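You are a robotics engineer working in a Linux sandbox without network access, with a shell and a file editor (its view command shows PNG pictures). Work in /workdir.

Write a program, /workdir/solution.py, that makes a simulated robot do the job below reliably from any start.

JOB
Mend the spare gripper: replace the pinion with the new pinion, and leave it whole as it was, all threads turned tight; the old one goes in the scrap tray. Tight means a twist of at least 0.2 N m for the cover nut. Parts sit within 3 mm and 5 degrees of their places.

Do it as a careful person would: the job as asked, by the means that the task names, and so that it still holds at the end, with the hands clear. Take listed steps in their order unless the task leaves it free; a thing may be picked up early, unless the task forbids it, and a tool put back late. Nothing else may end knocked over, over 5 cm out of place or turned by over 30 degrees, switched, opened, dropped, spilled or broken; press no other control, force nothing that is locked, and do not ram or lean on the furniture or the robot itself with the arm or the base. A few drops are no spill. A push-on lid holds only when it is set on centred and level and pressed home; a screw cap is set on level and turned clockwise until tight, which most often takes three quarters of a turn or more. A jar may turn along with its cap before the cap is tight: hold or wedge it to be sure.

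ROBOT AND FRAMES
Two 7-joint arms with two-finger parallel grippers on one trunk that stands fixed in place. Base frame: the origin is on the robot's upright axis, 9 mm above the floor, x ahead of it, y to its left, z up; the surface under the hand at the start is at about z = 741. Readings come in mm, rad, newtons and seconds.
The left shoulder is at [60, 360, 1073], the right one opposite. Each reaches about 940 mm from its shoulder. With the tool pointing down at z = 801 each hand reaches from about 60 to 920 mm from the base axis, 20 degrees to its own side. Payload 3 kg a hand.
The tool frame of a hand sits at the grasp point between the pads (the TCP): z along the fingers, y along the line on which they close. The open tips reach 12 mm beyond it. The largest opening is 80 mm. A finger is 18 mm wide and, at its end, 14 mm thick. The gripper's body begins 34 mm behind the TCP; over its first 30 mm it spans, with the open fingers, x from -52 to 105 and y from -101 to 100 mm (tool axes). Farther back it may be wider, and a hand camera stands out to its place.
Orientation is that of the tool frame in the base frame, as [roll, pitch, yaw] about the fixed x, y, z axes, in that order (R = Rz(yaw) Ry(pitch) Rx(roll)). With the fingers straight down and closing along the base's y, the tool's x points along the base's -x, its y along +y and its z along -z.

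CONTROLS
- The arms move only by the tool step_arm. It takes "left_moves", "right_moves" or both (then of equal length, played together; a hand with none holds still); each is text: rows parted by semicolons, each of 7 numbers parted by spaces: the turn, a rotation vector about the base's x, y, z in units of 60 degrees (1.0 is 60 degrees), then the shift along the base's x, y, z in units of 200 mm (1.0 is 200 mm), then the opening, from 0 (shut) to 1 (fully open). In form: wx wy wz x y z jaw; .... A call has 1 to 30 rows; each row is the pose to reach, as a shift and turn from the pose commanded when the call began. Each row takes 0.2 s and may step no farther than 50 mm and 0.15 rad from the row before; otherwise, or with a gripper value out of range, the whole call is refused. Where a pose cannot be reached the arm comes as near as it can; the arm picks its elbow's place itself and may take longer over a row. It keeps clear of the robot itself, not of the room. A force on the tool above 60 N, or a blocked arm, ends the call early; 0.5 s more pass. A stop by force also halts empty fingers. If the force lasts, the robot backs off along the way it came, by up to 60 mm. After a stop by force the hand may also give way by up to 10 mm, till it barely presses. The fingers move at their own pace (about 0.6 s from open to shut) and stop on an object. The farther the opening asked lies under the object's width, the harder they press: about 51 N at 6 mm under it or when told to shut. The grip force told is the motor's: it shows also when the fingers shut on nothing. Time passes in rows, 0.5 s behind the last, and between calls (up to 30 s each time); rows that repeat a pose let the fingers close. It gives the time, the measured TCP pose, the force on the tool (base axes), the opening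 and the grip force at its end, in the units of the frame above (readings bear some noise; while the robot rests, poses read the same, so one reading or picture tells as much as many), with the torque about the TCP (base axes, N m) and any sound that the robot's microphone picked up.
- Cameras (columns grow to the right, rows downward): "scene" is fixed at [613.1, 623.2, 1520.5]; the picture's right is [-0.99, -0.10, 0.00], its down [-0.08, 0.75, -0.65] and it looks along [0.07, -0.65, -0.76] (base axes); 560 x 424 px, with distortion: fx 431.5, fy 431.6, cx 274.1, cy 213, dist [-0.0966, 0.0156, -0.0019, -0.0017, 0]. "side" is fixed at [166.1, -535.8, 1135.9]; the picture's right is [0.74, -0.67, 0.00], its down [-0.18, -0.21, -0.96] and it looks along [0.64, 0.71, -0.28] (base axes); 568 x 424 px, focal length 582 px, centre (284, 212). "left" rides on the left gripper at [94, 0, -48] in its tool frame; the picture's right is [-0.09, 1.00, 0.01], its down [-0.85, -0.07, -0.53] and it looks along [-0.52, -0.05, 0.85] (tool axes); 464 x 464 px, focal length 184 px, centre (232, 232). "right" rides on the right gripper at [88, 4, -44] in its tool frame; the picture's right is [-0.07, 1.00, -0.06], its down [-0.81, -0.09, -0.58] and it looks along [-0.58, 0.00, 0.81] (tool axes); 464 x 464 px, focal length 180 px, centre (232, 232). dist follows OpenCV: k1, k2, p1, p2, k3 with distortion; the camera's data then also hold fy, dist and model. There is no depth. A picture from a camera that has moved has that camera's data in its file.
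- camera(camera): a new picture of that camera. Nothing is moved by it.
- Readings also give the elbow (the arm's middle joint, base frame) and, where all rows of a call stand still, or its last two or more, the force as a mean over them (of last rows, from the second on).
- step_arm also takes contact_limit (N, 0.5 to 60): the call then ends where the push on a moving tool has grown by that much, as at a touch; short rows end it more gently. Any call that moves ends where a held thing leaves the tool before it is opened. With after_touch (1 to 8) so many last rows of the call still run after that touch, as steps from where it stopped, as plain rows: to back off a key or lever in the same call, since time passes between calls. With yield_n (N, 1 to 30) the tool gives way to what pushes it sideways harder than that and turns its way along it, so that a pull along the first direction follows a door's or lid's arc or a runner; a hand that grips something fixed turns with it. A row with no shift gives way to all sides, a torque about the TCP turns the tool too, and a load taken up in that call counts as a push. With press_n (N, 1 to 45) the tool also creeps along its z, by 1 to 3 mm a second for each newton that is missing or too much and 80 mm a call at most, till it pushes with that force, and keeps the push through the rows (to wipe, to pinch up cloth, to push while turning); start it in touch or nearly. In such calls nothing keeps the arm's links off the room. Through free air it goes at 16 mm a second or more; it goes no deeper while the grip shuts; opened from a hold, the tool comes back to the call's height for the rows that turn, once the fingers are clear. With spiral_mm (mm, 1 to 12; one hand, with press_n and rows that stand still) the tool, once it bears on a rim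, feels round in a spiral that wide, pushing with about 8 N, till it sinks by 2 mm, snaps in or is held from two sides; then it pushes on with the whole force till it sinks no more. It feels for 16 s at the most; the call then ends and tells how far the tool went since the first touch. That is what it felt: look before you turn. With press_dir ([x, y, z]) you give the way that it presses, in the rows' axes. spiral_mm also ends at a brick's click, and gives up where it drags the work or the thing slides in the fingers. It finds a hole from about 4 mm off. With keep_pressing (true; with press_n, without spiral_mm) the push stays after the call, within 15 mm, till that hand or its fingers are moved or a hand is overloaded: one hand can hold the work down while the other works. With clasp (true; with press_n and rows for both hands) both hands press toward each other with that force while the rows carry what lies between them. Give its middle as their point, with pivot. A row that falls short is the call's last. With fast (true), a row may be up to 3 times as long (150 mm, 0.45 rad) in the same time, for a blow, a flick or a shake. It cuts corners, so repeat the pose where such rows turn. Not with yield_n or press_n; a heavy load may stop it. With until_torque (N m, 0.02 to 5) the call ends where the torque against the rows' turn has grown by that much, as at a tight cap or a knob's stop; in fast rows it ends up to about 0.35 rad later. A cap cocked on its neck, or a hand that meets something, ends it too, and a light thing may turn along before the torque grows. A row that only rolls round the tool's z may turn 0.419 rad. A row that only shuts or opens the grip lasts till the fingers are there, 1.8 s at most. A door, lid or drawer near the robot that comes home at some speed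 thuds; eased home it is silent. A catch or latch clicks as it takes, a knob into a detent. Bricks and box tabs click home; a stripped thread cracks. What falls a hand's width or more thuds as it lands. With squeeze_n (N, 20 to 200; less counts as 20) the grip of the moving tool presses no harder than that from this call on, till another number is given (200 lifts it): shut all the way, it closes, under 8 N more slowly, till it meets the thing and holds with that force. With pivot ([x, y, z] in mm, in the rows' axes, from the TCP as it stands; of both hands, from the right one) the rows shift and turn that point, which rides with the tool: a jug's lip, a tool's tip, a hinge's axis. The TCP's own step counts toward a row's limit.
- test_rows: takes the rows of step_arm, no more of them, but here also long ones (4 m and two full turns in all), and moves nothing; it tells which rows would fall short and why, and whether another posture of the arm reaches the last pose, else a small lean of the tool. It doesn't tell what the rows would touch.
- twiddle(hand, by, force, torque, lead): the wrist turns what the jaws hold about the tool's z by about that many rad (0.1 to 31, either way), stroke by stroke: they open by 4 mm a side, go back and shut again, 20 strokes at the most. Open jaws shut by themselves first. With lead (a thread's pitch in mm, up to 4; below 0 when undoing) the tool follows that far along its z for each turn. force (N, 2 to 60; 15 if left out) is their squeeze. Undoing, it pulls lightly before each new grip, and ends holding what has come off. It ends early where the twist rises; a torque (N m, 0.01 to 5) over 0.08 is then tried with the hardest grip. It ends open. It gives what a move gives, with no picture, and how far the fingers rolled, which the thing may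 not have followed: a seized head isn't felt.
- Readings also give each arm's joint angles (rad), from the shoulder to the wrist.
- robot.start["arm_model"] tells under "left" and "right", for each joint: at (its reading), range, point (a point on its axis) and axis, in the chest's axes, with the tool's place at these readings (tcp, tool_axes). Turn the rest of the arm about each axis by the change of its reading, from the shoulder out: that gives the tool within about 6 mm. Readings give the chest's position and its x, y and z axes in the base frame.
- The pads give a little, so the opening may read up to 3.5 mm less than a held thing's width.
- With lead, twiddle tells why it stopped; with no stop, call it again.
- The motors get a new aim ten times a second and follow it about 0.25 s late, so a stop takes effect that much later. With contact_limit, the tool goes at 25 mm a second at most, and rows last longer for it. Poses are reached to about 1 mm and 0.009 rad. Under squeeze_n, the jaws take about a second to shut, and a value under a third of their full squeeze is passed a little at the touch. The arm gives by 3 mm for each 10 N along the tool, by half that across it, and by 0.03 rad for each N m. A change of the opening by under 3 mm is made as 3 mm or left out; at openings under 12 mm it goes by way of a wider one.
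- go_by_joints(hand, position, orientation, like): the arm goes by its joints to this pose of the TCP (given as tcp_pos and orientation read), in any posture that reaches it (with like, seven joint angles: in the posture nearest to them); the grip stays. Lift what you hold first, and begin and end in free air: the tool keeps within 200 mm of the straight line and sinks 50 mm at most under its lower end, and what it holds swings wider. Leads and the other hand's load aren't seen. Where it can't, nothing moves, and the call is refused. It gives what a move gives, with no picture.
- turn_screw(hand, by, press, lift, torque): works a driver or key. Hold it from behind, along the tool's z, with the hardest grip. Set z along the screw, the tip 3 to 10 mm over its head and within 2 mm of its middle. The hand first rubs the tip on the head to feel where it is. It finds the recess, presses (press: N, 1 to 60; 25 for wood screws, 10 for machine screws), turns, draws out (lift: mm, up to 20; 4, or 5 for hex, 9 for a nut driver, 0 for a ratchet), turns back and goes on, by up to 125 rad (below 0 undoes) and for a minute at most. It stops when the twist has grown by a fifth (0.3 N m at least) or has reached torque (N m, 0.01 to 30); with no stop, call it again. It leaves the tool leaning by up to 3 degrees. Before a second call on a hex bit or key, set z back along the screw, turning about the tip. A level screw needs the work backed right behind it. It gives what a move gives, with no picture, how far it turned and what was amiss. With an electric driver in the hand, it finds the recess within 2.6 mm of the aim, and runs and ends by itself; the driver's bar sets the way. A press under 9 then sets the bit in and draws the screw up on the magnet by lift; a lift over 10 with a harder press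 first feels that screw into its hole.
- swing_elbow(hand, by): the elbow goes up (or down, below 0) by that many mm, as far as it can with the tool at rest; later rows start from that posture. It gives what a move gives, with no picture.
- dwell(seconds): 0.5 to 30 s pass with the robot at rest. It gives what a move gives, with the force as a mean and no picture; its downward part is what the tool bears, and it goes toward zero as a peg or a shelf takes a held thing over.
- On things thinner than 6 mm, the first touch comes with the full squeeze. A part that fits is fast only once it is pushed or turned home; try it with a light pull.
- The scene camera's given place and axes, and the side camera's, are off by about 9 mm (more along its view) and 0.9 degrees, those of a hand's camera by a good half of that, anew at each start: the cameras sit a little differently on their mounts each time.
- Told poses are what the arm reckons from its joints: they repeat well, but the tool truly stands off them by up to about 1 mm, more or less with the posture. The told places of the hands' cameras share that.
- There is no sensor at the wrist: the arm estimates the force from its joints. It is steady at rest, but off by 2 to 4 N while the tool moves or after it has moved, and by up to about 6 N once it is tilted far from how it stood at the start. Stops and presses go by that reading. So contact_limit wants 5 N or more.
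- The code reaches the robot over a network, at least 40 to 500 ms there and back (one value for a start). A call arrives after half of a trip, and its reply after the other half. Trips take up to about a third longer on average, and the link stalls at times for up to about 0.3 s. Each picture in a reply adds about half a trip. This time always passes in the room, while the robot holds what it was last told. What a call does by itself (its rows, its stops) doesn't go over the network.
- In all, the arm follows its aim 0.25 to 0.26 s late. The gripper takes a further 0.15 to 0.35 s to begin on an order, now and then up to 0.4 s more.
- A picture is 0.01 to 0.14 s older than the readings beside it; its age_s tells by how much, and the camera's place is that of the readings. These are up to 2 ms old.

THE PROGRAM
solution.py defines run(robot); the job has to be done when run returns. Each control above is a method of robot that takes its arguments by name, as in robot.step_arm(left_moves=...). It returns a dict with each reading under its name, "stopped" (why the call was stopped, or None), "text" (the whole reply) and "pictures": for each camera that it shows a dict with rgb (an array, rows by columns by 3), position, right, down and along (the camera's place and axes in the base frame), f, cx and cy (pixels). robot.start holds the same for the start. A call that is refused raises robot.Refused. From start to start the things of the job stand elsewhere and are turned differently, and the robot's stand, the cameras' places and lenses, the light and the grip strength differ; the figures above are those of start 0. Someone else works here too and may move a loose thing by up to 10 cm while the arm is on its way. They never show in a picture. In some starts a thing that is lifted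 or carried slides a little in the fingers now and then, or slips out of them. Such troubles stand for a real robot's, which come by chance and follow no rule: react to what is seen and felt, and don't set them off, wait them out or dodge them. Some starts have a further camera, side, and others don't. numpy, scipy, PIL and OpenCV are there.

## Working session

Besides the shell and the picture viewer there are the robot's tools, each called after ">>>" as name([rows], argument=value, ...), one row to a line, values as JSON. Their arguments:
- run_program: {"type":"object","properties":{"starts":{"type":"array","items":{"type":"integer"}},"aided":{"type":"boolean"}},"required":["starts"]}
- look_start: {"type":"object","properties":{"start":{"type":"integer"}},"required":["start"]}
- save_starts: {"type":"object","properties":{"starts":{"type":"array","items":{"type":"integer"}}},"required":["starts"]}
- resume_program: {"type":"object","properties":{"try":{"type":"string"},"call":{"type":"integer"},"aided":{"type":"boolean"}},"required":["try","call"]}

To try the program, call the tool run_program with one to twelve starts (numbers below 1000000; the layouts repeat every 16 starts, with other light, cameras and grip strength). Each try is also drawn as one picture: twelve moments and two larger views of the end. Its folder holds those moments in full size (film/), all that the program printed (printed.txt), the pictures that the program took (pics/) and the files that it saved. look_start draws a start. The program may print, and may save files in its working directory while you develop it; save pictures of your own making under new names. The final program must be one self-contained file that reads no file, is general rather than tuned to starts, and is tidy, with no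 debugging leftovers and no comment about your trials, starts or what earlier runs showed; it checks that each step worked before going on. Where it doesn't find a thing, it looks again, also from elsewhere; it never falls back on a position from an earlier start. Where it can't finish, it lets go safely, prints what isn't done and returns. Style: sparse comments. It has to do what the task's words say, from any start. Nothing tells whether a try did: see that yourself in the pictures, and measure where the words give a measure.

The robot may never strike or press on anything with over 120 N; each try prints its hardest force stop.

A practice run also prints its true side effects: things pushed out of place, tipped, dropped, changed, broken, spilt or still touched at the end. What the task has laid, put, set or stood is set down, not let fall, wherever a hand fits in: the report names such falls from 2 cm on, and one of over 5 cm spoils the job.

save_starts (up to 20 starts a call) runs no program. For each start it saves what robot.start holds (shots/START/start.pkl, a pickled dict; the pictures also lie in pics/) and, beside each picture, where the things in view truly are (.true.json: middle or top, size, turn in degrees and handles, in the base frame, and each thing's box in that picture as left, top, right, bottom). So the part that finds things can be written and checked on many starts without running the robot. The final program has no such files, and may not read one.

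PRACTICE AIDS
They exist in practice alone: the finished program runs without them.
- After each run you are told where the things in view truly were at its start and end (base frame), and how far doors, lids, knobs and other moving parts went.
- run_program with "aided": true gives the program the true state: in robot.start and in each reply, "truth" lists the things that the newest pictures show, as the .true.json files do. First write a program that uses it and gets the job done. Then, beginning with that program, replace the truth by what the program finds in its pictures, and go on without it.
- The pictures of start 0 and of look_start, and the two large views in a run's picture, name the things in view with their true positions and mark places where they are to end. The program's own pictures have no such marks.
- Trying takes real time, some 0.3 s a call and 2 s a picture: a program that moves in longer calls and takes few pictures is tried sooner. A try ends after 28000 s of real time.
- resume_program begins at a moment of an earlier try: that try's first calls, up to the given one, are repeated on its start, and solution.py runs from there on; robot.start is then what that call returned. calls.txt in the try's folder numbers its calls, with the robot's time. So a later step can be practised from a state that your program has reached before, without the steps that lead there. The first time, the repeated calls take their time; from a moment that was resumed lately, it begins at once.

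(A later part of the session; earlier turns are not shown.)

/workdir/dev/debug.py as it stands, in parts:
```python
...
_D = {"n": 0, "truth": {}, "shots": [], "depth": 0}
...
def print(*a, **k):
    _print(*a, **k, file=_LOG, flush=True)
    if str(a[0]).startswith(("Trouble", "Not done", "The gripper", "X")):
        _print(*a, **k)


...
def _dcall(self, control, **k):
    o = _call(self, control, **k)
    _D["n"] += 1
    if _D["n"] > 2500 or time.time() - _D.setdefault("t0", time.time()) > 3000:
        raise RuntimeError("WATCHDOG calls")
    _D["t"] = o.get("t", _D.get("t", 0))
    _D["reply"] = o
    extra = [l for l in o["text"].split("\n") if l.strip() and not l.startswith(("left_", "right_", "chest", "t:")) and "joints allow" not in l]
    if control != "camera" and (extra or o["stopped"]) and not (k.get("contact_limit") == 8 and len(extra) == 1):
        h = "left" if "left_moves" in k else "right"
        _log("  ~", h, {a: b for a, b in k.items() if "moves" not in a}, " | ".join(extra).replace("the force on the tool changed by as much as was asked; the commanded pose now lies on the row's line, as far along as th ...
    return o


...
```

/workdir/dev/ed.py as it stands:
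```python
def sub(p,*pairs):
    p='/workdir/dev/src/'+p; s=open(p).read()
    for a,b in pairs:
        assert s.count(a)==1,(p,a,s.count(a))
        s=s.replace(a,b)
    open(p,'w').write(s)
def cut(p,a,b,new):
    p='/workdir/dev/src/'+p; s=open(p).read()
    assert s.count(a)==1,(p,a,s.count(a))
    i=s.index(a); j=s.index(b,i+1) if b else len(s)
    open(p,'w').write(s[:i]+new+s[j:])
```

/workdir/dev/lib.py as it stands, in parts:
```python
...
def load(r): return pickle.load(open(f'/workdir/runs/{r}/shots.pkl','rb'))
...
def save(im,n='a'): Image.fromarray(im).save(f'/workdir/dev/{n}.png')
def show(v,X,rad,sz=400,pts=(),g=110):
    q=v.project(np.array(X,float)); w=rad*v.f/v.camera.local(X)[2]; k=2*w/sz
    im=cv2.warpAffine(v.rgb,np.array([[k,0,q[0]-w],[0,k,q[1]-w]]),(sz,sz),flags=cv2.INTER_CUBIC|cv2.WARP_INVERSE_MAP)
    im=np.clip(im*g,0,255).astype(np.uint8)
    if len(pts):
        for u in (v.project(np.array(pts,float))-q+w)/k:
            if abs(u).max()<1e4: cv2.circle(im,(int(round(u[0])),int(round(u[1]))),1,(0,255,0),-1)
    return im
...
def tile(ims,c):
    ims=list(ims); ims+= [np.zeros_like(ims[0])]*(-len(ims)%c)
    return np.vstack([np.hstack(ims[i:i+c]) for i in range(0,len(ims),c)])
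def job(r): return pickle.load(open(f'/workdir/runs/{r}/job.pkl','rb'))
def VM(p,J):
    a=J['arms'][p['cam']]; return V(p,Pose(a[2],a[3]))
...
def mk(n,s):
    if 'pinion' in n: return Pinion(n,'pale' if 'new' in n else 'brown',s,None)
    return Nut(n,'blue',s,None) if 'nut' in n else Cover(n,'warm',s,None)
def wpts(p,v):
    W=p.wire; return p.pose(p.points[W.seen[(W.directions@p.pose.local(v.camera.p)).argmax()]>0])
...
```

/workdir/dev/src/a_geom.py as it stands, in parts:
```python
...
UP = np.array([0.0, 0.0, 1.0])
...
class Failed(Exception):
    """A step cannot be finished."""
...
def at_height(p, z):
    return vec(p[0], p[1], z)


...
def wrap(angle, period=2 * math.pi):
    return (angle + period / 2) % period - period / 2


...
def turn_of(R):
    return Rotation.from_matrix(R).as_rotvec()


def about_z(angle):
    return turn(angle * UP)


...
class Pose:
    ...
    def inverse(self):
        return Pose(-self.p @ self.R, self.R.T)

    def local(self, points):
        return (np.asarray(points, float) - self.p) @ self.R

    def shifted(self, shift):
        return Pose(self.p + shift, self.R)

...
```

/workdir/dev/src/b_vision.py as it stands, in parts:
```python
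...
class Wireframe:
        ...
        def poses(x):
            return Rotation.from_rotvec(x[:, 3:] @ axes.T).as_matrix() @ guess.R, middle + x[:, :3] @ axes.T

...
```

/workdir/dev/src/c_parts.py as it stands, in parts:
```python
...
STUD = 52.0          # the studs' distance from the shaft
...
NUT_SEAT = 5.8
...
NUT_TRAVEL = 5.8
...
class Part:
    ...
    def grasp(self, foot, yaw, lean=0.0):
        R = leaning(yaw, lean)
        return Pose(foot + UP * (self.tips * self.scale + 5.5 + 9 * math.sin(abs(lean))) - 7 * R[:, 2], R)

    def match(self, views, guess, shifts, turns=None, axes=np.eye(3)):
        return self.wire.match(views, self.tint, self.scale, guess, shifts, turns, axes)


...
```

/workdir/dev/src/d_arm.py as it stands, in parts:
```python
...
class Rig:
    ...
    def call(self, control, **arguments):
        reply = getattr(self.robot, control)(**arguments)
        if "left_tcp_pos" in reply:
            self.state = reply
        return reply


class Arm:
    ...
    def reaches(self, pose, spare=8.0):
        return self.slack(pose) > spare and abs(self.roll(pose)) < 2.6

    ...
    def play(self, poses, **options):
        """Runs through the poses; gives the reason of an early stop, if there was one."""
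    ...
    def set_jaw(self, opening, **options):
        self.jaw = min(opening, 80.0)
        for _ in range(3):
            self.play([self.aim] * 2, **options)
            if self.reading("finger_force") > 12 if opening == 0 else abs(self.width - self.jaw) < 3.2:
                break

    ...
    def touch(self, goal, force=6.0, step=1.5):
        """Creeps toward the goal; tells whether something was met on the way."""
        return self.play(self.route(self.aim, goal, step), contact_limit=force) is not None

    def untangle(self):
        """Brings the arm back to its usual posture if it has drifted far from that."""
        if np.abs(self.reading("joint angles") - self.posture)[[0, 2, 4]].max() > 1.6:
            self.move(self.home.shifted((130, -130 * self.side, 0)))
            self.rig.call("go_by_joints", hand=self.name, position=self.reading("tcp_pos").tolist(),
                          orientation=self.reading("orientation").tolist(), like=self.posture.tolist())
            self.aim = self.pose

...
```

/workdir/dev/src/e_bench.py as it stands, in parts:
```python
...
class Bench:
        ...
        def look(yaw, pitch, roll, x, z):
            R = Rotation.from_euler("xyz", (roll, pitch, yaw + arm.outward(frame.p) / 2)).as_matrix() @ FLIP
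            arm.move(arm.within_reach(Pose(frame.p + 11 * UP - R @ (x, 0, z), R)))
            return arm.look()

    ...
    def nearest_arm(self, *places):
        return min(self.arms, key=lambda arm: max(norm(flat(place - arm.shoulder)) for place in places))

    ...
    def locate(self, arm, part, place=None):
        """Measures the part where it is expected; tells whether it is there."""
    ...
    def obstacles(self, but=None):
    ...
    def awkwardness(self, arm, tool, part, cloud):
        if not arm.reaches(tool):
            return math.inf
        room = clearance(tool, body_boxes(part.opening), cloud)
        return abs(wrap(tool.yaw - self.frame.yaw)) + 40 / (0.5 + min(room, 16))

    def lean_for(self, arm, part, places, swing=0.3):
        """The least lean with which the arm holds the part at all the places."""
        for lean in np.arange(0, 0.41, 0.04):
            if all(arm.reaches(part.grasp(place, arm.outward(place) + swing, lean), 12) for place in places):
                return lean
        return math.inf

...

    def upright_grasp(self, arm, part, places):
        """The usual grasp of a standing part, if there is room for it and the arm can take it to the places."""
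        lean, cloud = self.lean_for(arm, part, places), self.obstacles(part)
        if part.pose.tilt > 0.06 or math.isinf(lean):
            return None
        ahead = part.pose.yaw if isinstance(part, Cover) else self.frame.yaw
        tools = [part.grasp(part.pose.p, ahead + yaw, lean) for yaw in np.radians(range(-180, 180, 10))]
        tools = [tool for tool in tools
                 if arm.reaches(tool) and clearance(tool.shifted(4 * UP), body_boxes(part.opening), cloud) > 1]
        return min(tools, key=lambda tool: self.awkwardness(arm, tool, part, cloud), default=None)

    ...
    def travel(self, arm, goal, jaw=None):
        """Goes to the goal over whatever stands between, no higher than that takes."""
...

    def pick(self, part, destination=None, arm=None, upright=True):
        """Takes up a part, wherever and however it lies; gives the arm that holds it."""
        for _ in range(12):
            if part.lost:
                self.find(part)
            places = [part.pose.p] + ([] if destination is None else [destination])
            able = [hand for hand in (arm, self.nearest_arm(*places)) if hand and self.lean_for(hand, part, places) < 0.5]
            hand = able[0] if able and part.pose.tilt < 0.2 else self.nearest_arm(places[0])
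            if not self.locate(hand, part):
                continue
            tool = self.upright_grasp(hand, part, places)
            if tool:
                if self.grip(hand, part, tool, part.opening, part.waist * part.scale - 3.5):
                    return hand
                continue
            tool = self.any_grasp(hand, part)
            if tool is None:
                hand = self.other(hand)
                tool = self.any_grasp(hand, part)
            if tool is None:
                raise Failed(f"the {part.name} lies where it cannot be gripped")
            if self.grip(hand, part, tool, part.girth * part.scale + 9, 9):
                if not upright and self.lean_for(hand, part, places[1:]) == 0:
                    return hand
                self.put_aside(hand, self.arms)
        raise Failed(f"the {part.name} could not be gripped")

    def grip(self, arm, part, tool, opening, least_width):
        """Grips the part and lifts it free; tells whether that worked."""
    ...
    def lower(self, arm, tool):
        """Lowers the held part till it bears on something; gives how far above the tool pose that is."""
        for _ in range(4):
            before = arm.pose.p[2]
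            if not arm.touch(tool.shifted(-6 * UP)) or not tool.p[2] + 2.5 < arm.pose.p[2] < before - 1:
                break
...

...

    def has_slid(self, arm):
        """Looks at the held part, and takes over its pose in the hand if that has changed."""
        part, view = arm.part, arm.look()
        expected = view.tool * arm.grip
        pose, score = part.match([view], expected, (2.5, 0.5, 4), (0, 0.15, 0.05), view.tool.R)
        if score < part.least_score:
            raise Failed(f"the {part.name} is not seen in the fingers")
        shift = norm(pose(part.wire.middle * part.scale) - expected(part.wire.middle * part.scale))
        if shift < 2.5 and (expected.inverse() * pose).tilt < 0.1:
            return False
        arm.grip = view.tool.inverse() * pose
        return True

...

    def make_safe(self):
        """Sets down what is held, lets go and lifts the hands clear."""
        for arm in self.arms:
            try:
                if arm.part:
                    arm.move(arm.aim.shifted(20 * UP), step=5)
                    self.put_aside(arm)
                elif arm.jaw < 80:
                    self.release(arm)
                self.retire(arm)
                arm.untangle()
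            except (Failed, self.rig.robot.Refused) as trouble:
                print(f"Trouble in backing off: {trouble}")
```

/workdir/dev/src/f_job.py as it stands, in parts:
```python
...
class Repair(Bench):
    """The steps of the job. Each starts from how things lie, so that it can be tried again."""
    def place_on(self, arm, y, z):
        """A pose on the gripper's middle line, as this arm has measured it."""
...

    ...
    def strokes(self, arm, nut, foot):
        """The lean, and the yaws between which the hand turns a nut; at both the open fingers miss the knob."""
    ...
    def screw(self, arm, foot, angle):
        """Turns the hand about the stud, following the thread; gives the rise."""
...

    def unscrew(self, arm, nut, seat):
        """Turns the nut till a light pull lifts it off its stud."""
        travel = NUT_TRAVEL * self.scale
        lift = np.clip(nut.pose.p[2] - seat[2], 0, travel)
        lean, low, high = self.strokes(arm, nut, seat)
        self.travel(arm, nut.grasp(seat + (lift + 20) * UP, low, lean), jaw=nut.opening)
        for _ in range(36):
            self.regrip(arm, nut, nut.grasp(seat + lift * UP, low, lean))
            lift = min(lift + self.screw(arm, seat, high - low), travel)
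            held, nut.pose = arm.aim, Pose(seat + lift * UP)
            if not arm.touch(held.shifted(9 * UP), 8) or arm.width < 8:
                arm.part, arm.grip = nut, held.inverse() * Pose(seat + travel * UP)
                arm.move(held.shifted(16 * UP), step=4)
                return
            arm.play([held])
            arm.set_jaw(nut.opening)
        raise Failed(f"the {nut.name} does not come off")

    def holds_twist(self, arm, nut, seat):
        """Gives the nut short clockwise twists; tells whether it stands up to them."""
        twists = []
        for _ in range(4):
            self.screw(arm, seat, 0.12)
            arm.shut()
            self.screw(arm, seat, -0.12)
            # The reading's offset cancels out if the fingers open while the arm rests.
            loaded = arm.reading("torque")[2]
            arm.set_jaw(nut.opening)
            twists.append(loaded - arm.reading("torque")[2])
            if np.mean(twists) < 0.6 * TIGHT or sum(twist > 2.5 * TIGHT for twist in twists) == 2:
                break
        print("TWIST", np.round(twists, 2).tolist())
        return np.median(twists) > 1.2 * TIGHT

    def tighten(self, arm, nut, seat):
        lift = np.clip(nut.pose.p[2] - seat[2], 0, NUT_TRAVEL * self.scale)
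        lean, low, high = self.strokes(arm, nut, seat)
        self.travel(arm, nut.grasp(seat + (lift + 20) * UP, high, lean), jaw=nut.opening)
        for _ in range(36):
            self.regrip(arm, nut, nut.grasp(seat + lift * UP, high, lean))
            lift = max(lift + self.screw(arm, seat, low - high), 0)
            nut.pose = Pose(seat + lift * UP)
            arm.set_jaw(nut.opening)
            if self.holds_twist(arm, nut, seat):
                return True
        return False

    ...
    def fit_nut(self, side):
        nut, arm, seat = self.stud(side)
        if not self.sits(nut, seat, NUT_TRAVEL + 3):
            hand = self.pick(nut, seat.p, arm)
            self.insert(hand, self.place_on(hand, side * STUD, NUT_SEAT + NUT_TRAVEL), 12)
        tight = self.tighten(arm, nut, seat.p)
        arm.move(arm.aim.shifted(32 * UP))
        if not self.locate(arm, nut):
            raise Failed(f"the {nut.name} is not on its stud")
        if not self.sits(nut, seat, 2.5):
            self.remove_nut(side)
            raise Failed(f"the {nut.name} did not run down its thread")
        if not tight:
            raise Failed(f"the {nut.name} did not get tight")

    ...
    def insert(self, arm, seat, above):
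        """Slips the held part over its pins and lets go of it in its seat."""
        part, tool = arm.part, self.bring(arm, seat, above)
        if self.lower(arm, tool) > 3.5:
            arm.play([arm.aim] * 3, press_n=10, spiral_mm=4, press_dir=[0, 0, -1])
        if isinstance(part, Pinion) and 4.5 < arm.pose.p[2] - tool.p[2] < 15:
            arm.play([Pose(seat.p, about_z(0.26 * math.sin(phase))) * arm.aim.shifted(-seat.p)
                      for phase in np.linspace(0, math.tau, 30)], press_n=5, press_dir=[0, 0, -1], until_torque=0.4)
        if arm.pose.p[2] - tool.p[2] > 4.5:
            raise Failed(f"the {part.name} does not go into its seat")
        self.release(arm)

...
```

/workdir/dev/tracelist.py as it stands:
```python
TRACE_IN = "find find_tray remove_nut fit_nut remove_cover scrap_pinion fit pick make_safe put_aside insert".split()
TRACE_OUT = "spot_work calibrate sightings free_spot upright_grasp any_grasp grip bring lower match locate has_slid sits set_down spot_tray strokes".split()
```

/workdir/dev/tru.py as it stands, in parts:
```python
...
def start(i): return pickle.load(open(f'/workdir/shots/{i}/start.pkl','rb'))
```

```bash
cd /workdir/runs && sed -i 's/and "joints allow" not in l\]/and "joints allow" not in l and "stops so far" not in l]/' ../dev/debug.py; grep -n -m1 -B32 -A12 "stops so far" 020_start5/log.txt | cut -c1-330; grep calibrate 020*/log.txt | cut -c1-220; grep -B3 "has_slid.*True" 020_start12/log.txt | cut -c1-200;  grep -B8 -A3 spiral 020_start4/log.txt | cut -c1-400
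cd ../dev; cat > t7.py <<'E'
from lib import *
ims=[]
for r in sys.argv[1:]:
    S=load(r);J=job(r);s=J['scale']
    for i,sh in enumerate(S):
        if not sh['part']: continue
        v=VM(sh,J);p=mk(sh['part'],s);g=Pose(*sh['grip']);p.pose=v.tool*g
        ims.append(show(v,p.middle,70 if sh['part']=='cover' else 32,220,wpts(p,v)))
save(tile(ims,8))
E
python t7.py 020_start5 020_start12 020_start4
```

```text
110- 257   < pick  = right
111- 257   > insert right, P([687.  -81.4 804.1] [ 0.   0.  -6.6]), 24 t=525
112- 259        TRUE V48 gear cover [687, -82, 839] y-97 t0 rel[-0.4 -0.2  9.2]
113- 259      < match  = [P([687.2 -81.4 829.1] [-0.3  1.6 -7.3]), 0.33]
114- 259     < has_slid right = False
115- 259    < bring right, P([687.  -81.4 804.1] [ 0.   0.  -6.6]), 24 = P([686.7 -81.5 824.4] [0.2 0.  3.5])
116- 260       ~ right {'contact_limit': 6.0} stopped in row 19 (right hand): touch [686.5, -81.5, 823.1] F [-2.2, -2.0, 5.5] T [-0.08, -0.35, -0.07] w 29.0
117- 260    < lower right, P([686.7 -81.5 824.4] [0.2 0.  3.5]) = -1.25
118- 268    < match  = [P([687.  -81.4 802.8] [ 0.1 -2.4 -6.7]), 0.56]
119- 268    < match  = [P([686.5 -81.4 802.9] [ 0.   0.  -6.7]), 0.55]
120- 268   < locate right, cover = True
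121- 268   < sits cover, P([687.  -81.4 804.1] [ 0.   0.  -6.6]), 2.50 = True
122- 268  > fit_nut -1 t=543
123- 268   < sits right cover nut, P([ 681.3 -129.9  809.5] [ 0.   0.  -6.6]), 8.80 = False
124- 268   > pick right cover nut, [ 681.3 -129.9  809.5], right t=543
125- 274     < match  = [P([ 642.4 -261.3  747.8] [   2.6    0.7 -111.6]), 0.58]
126- 274     < match  = [P([ 641.9 -261.3  747.7] [   0.     0.  -111.8]), 0.57]
127- 274    < locate right, right cover nut = True
128- 274    < upright_grasp right, right cover nut, [[ 642.  -261.5  748.6], [ 681.3 -129.9  809.5]] = P([ 641.9 -261.3  764.5] [ 0.   0.  -6.6])
129- 278    < grip right, right cover nut, P([ 641.9 -261.3  764.5] [ 0.   0.  -6.6]), 34.41, 22.91 = True
130- 278   < pick  = right
131- 278   > insert right, P([ 681.3 -129.9  815. ] [ 0.   0.  -6.6]), 12 t=565
132- 280        TRUE V55 cover nut [681, -130, 835] y-65 t0 rel[1.3 0.2 8.5]
133- 280      < match  = [P([ 683.4 -133.   826.6] [   2.3    1.  -167.5]), 0.29]
134- 280     < has_slid right = True
135- 282        TRUE V56 cover nut [679, -131, 833] y19 t2 rel[ 0.1  0.1 11.1]
136- 282      < match  = [P([ 681.5 -129.6  824.3] [ -0.3   0.4 -70.1]), 0.29]
137- 282     < has_slid right = True
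138- 284        TRUE V57 cover nut [679, -131, 835] y23 t2 rel[ 0.   0.4 11.6]
139- 284      < match  = [P([ 681.1 -130.   827. ] [  0.8   0.4 -60.1]), 0.37]
140- 284     < has_slid right = False
141- 284    < bring right, P([ 681.3 -129.9  815. ] [ 0.   0.  -6.6]), 12 = P([ 679.3 -131.1  834.8] [-0.3  2.2 37.9])
142: 285       ~ right {'contact_limit': 6.0} stops so far: 1, the hardest at 60 N | stopped in row 11 (right hand): the force on the tool passed its limit at 60 N (the readings are from after the stop); the commanded pose is now the measured one [680.7, -129.9, 835.7] F [-2.1, 0.7, -0.1] T [0.01, -0.27, 0.01] w 24.5
143- 285    < lower right, P([ 679.3 -131.1  834.8] [-0.3  2.2 37.9]) = 0.92
144- 286      ~ right {} stops so far: 1, the hardest at 60 N [680.8, -130.0, 834.7] F [-0.5, 0.3, 1.5] T [-0.02, -0.15, -0.04] w 34.4
145- 287      ~ right {} stops so far: 1, the hardest at 60 N [681.2, -129.4, 867.1] F [-0.1, -0.1, 0.6] T [0.24, -0.08, 0.02] w 34.4
146- 287   < strokes right, right cover nut, [ 681.3 -129.9  809.5] = [0, -0.85, 1.55]
147- 288     ~ right {} stops so far: 1, the hardest at 60 N [681.3, -130.0, 851.0] F [-1.4, -2.6, 0.7] T [0.52, -0.2, -0.12] w 34.4
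148- 289     ~ right {} stops so far: 1, the hardest at 60 N [681.2, -129.7, 831.5] F [0.4, 0.0, 1.9] T [0.12, 0.15, -0.06] w 34.4
149- 290     ~ right {'squeeze_n': 200} stops so far: 1, the hardest at 60 N [681.0, -129.7, 831.6] F [-0.9, -0.2, 1.0] T [0.13, 0.11, -0.06] w 24.6
150- 291     ~ right {} stops so far: 1, the hardest at 60 N [681.1, -129.8, 831.2] F [0.7, -0.3, -0.3] T [0.12, 0.08, -0.1] w 24.6
151- 292     ~ right {} stops so far: 1, the hardest at 60 N [681.1, -129.8, 831.2] F [0.5, -0.1, -0.3] T [0.1, 0.06, -0.08] w 34.7
152- 293     ~ right {} stops so far: 1, the hardest at 60 N [681.4, -129.9, 830.3] F [-1.4, 0.7, 1.1] T [0.03, -0.25, -0.09] w 34.7
153- 294     ~ right {'squeeze_n': 200} stops so far: 1, the hardest at 60 N [681.4, -130.0, 830.7] F [-1.7, -0.3, 0.7] T [0.16, -0.26, -0.11] w 24.5
154- 295     ~ right {} stops so far: 1, the hardest at 60 N [681.4, -130.0, 830.7] F [-0.8, -1.3, -0.7] T [0.08, -0.07, -0.1] w 24.5
020_start12/log.txt:  19  < calibrate left, P([703.    8.2 806. ] [0.  0.  4.7]) = [713.1   3.2 801.8   0.1   0.9   1.7   1.2  -1.    3.    2.6  -0.    0.    0. ]
020_start12/log.txt:  36  < calibrate right, P([713.1   3.2 801.8] [0.  0.  4.5]) = [713.3   4.1 803.1   0.1   0.9   1.6   1.4  -0.   -1.8  -5.    0.    0.    0. ]
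020_start4/log.txt:  19  < calibrate left, P([660.   13.7 806. ] [0. 0. 2.]) = [656.7  18.1 808.4   0.    1.    2.5   0.3  -3.2  -0.7   5.9   0.    0.   -0. ]
020_start4/log.txt:  36  < calibrate right, P([656.7  18.1 808.4] [0.  0.  1.9]) = [656.6  19.  807.9   0.    1.    2.4   0.1   2.9  -0.4  -0.4   0.   -0.    0. ]
020_start5/log.txt:  19  < calibrate left, P([684.9 -67.3 806. ] [ 0.   0.  -5.6]) = [686.8 -80.8 803.   -0.1   0.9   1.1   0.9  -2.1   2.1  -9.4  -0.   -0.    0. ]
020_start5/log.txt:  36  < calibrate right, P([686.8 -80.8 803. ] [ 0.   0.  -6.5]) = [687.  -81.4 804.1  -0.1   0.9   1.2   1.    6.   -3.7  12.8   0.   -0.   -0. ]
 359   > insert right, P([717.2 -44.4 814. ] [0.  0.  4.5]), 12 t=730
 361        TRUE V65 cover nut [716, -45, 834] y-107 t0 rel[-0.3 -0.5  8.7]
 361      < match  = [P([720.8 -49.8 822.9] [  4.2   3.7 176.5]), 0.38]
 361     < has_slid right = True
--
 525   > insert left, P([709.3  51.7 812.7] [0.  0.  4.5]), 12 t=1034
 527        TRUE V73 cover nut [709, 52, 834] y66 t0 rel[0.2 0.2 6.8]
 527      < match  = [P([711.6  54.2 823.2] [-0.9 -2.7 74.5]), 0.35]
 527     < has_slid left = True
 297   > insert right, P([656.6  19.  794.4] [0.  0.  1.8]), 30 t=649
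 299        TRUE V41 new pinion [658, 18, 837] y-58 t0 rel[-0.9 -0.6 14. ]
 299      < match  = [P([658.1  18.6 824.4] [ 0.3  0.1 94. ]), 0.35]
 299     < has_slid right = False
 299    < bring right, P([656.6  19.  794.4] [0.  0.  1.8]), 30 = P([656.8  18.9 820.7] [  0.1   0.  -10.5])
 300       ~ right {'contact_limit': 6.0} stopped in row 11 (right hand): touch [656.6, 19.1, 839.1] F [0.3, 1.9, 0.3] T [-0.19, -0.09, 0.2] w 17.7
 301       ~ right {'contact_limit': 6.0} stopped in row 4 (right hand): touch [656.5, 19.1, 838.9] F [-0.1, 2.0, 0.5] T [-0.21, -0.16, 0.17] w 17.7
 301    < lower right, P([656.8  18.9 820.7] [  0.1   0.  -10.5]) = 18.17
 302      ~ right {'press_n': 10, 'spiral_mm': 4, 'press_dir': [0, 0, -1]} the right tool went since the first touch: [-0.2, -0.3, 0.0] | stopped in row 3 (right hand): it sank and bears again, or is held from two sides; the commanded pose is now the measured one [656.5, 18.9, 820.1] F [-1.1, 1.6, -0.1] T [-0.2, -0.29, -0.17] w 17.7
 306      TRUE V42 new pinion [657, 19, 806] y-58 t0
 310    < match  = [P([657.4  19.4 794. ] [-2.5 -1.4 93.4]), 0.49]
 310    < match  = [P([656.7  18.9 794. ] [ 0.   0.  92.8]), 0.48]
--
 321   > insert left, P([656.7  18.1 808.4] [0.  0.  1.9]), 24 t=702
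 323        TRUE V48 gear cover [657, 19, 845] y-93 t0 rel[-0.   0.8  7.9]
 323      < match  = [P([656.2  18.3 833. ] [ 0.1  0.7 -2.3]), 0.33]
 323     < has_slid left = False
 323    < bring left, P([656.7  18.1 808.4] [0.  0.  1.9]), 24 = P([656.8  18.2 828.4] [-0.3  0.1  2.1])
 324       ~ left {'contact_limit': 6.0} stopped in row 12 (left hand): touch [657.6, 18.2, 840.4] F [0.3, 0.4, 0.0] T [0.07, -0.11, 0.09] w 31.5
 325       ~ left {'contact_limit': 6.0} stopped in row 4 (left hand): touch [657.0, 18.5, 840.4] F [0.6, -1.0, -0.2] T [0.23, -0.06, -0.04] w 31.5
 325    < lower left, P([656.8  18.2 828.4] [-0.3  0.1  2.1]) = 12.01
 326      ~ left {'press_n': 10, 'spiral_mm': 4, 'press_dir': [0, 0, -1]} the left tool went since the first touch: [0.7, 0.4, -13.7] | stopped in row 3 (left hand): it sank and bears again, or is held from two sides; the commanded pose is now the measured one [658.2, 18.6, 826.7] F [-1.6, 1.1, 2.2] T [0.07, -0.02, 0.03] w 31.5
 334    < match  = [P([656.7  19.1 807.5] [ 0.  -1.7  2. ]), 0.54]
 334    < match  = [P([656.6  19.1 807.2] [0.  0.  1.9]), 0.53]
 334   < locate left, cover = True
```

View /workdir/dev/a.png

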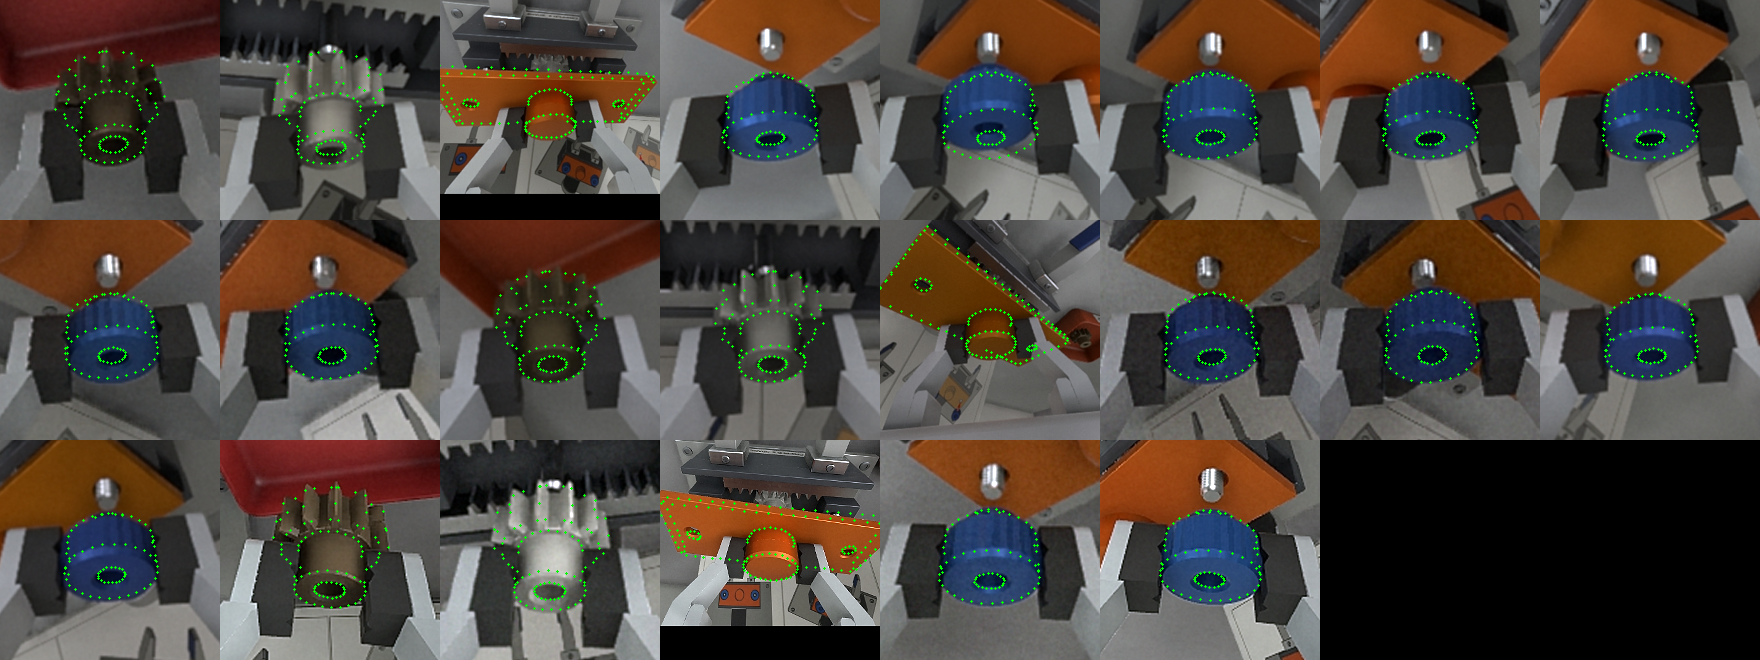

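```bash
cd /workdir/dev && grep -ih "sound\|crack\|thud\|click" ../runs/020*/log.txt | cut -c1-250 | head; python - <<'E'
from ed import *
cut('e_bench.py','    def has_slid','    def make_safe','''    def check_grip(self, arm):
        """Looks whether the held part has slid or tipped in the fingers."""
        part, view = arm.part, arm.look()
        expected = view.tool * arm.grip
        pose, score = part.match([view], expected, (0, 0.5, 4), (0, 0.15, 0.05), view.tool.R)
        if score > 0.7 * part.least_score:
            if (expected.inverse() * pose).tilt > 0.16:
                arm.grip = view.tool.inverse() * pose
                raise Failed(f"the {part.name} has tipped in the fingers")
            pose, _ = part.match([view], expected, (0, 0.5, 4), (0, 0, 0.05), view.tool.R)
            if abs(pose.p[2] - expected.p[2]) > 1.5:
                arm.grip = view.tool.inverse() * Pose(at_height(expected.p, pose.p[2]), expected.R)

    def bring(self, arm, goal, above, yaw=None):
        """Carries the held part over its goal; gives the tool's pose for the part to be at the goal."""
        part, cloud = arm.part, self.obstacles(arm.part)

        def cost(pose):
            tool = pose * arm.grip.inverse()
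            return self.awkwardness(arm, tool, part, cloud) if yaw is None else abs(wrap(tool.yaw - yaw))

        goal = min((goal * Pose(R=about_z(angle)) for angle in np.arange(0, 6.28, part.symmetry)), key=cost)
        if not arm.reaches(goal * arm.grip.inverse(), 4):
            raise Failed(f"the {part.name} cannot be fitted as it is held")
        self.travel(arm, goal.shifted(above * UP) * arm.grip.inverse())
        self.check_grip(arm)
        return goal * arm.grip.inverse()

''')
sub('e_bench.py',('def pick(self, part, destination=None, arm=None, upright=True):','def pick(self, part, destination=None, arm=None, lean=0.0, upright=True):'),
('''            able = [hand for hand in (arm, self.nearest_arm(*places)) if hand and self.lean_for(hand, part, places) < 0.5]
            hand = able[0] if able and part.pose.tilt < 0.2 else self.nearest_arm(places[0])
            if not self.locate(hand, part):
                continue
            tool = self.upright_grasp(hand, part, places)
''','''            wanted = arm or self.nearest_arm(*places)
            needed = max(lean, self.lean_for(wanted, part, places))
            hand = wanted if needed < 1 and part.pose.tilt < 0.2 else self.nearest_arm(places[0])
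            if not self.locate(hand, part):
                continue
            tool = hand is wanted and self.upright_grasp(hand, part, needed)
'''),('''    def upright_grasp(self, arm, part, places):
        """The usual grasp of a standing part, if there is room for it and the arm can take it to the places."""
        lean, cloud = self.lean_for(arm, part, places), self.obstacles(part)
''','''    def upright_grasp(self, arm, part, lean):
        """The usual grasp of a standing part, if there is room for it."""
        cloud = self.obstacles(part)
'''))
sub('f_job.py',('''            hand = self.pick(nut, seat.p, arm)
            self.insert(hand, self.place_on(hand, side * STUD, NUT_SEAT + NUT_TRAVEL), 12)
''','''            self.start_thread(arm, nut, seat.p)
'''),('''    def holds_twist(''','''    def start_thread(self, arm, nut, seat):
        """Sets the nut on its stud and turns it till it holds against a light pull."""
        lean, low, high = self.strokes(arm, nut, seat)
        self.pick(nut, seat, arm, lean)
        for attempt in range(3):
            self.lower(arm, self.bring(arm, Pose(seat + NUT_TRAVEL * self.scale * UP), 12, high - 0.15))
            if attempt:
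                arm.feel_round()
            self.screw(arm, seat, (low - arm.aim.yaw) % -math.tau)
            if not self.lifts_off(arm):
                arm.part, nut.pose = None, Pose(seat + (NUT_TRAVEL - 0.5) * self.scale * UP)
                arm.set_jaw(nut.opening)
                return
        raise Failed(f"the {nut.name} does not take its thread")

    def holds_twist('''),('''    def unscrew(''','''    def lifts_off(self, arm):
        """Pulls lightly at the gripped nut, and eases off again if it holds."""
        held = arm.aim
        if not arm.touch(held.shifted(9 * UP), 8) or arm.width < 8:
            return True
        arm.play([held])
        return False

    def unscrew('''),('''            if not arm.touch(held.shifted(9 * UP), 8) or arm.width < 8:
                arm.part,''','''            if self.lifts_off(arm):
                arm.part,'''),('''                return
            arm.play([held])
''','''                return
'''),('''            arm.play([arm.aim] * 3, press_n=10, spiral_mm=4, press_dir=[0, 0, -1])
''','''            arm.feel_round()
'''),('''        self.travel(arm, nut.grasp(seat + (lift + 20) * UP, high, lean), jaw=nut.opening)
''','''        self.travel(arm, nut.grasp(seat + (lift + 20) * UP, high, lean), jaw=nut.opening)
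        held = 0
'''),('''            if self.holds_twist(arm, nut, seat):
''','''            held += self.holds_twist(arm, nut, seat)
            if held == 2:
'''))
sub('d_arm.py',('''    def untangle(''','''    def feel_round(self):
        self.play([self.aim] * 3, press_n=10, spiral_mm=4, press_dir=[0, 0, -1])

    def untangle('''))
E
sed -i 's/has_slid/check_grip/' tracelist.py; sed -i 's/ insert"/ insert start_thread"/' tracelist.py
cat > x_let.py <<'E'

# test harness: lets parts fall on purpose to exercise the recovery
_play2 = Arm.play
_X = {"lifts": 0, "grip": None, "left": None}


def _xplay(self, poses, **k):
    if "rng" not in _X:
        _X["rng"] = np.random.default_rng(int(abs(self.rig.robot.start["left_tcp_pos"][0]) * 10) + int(self.rig.robot.start["pictures"]["left"]["f"] * 10))
        _X["plan"] = set(_X["rng"].choice(8, XN, replace=False, p=np.array(XP) / sum(XP)).tolist())
    if self.part and self.part is not _X["grip"]:
        _X["left"] = None
        if _X.get("step") in _X["plan"]:
            _X["plan"].discard(_X["step"])
            _X["left"] = int(_X["rng"].integers(6, 19))
    _X["grip"] = self.part
    if self.part and _X["left"] is not None:
        if len(poses) > _X["left"]:
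            n, _X["left"] = _X["left"], None
            chunk = (poses + poses[-1:] * 3)[:n + 2]
            rows = [np.r_[turn_of(p.R @ self.aim.R.T) * 3 / math.pi, (p.p - self.aim.p) / 200, 0 if i < n - 1 else (self.width + 14) / 80] for i, p in enumerate(chunk)]
            self.rig.call("step_arm", **{self.name + "_moves": "; ".join(" ".join("%.5f" % v for v in r) for r in rows)})
            self.aim, self.jaw = self.pose, self.width
            part, self.part = self.part, None
            part.pose, part.lost = self.pose * self.grip, True
            _X["grip"] = None
            print("X let fall", part.name, _D["job"].frame.local(part.pose.p))
            raise Failed("test drop")
        _X["left"] -= len(poses)
    return _play2(self, poses, **k)


Arm.play = _xplay
_persist = Repair.persist


def _xpersist(self, step):
    _X["step"] = _X.get("step", -2) + 1
    return _persist(self, step)


Repair.persist = _xpersist
XN, XP = 3, [1] * 8
E
python build.py x_let.py
```

```text
1587 lines
```

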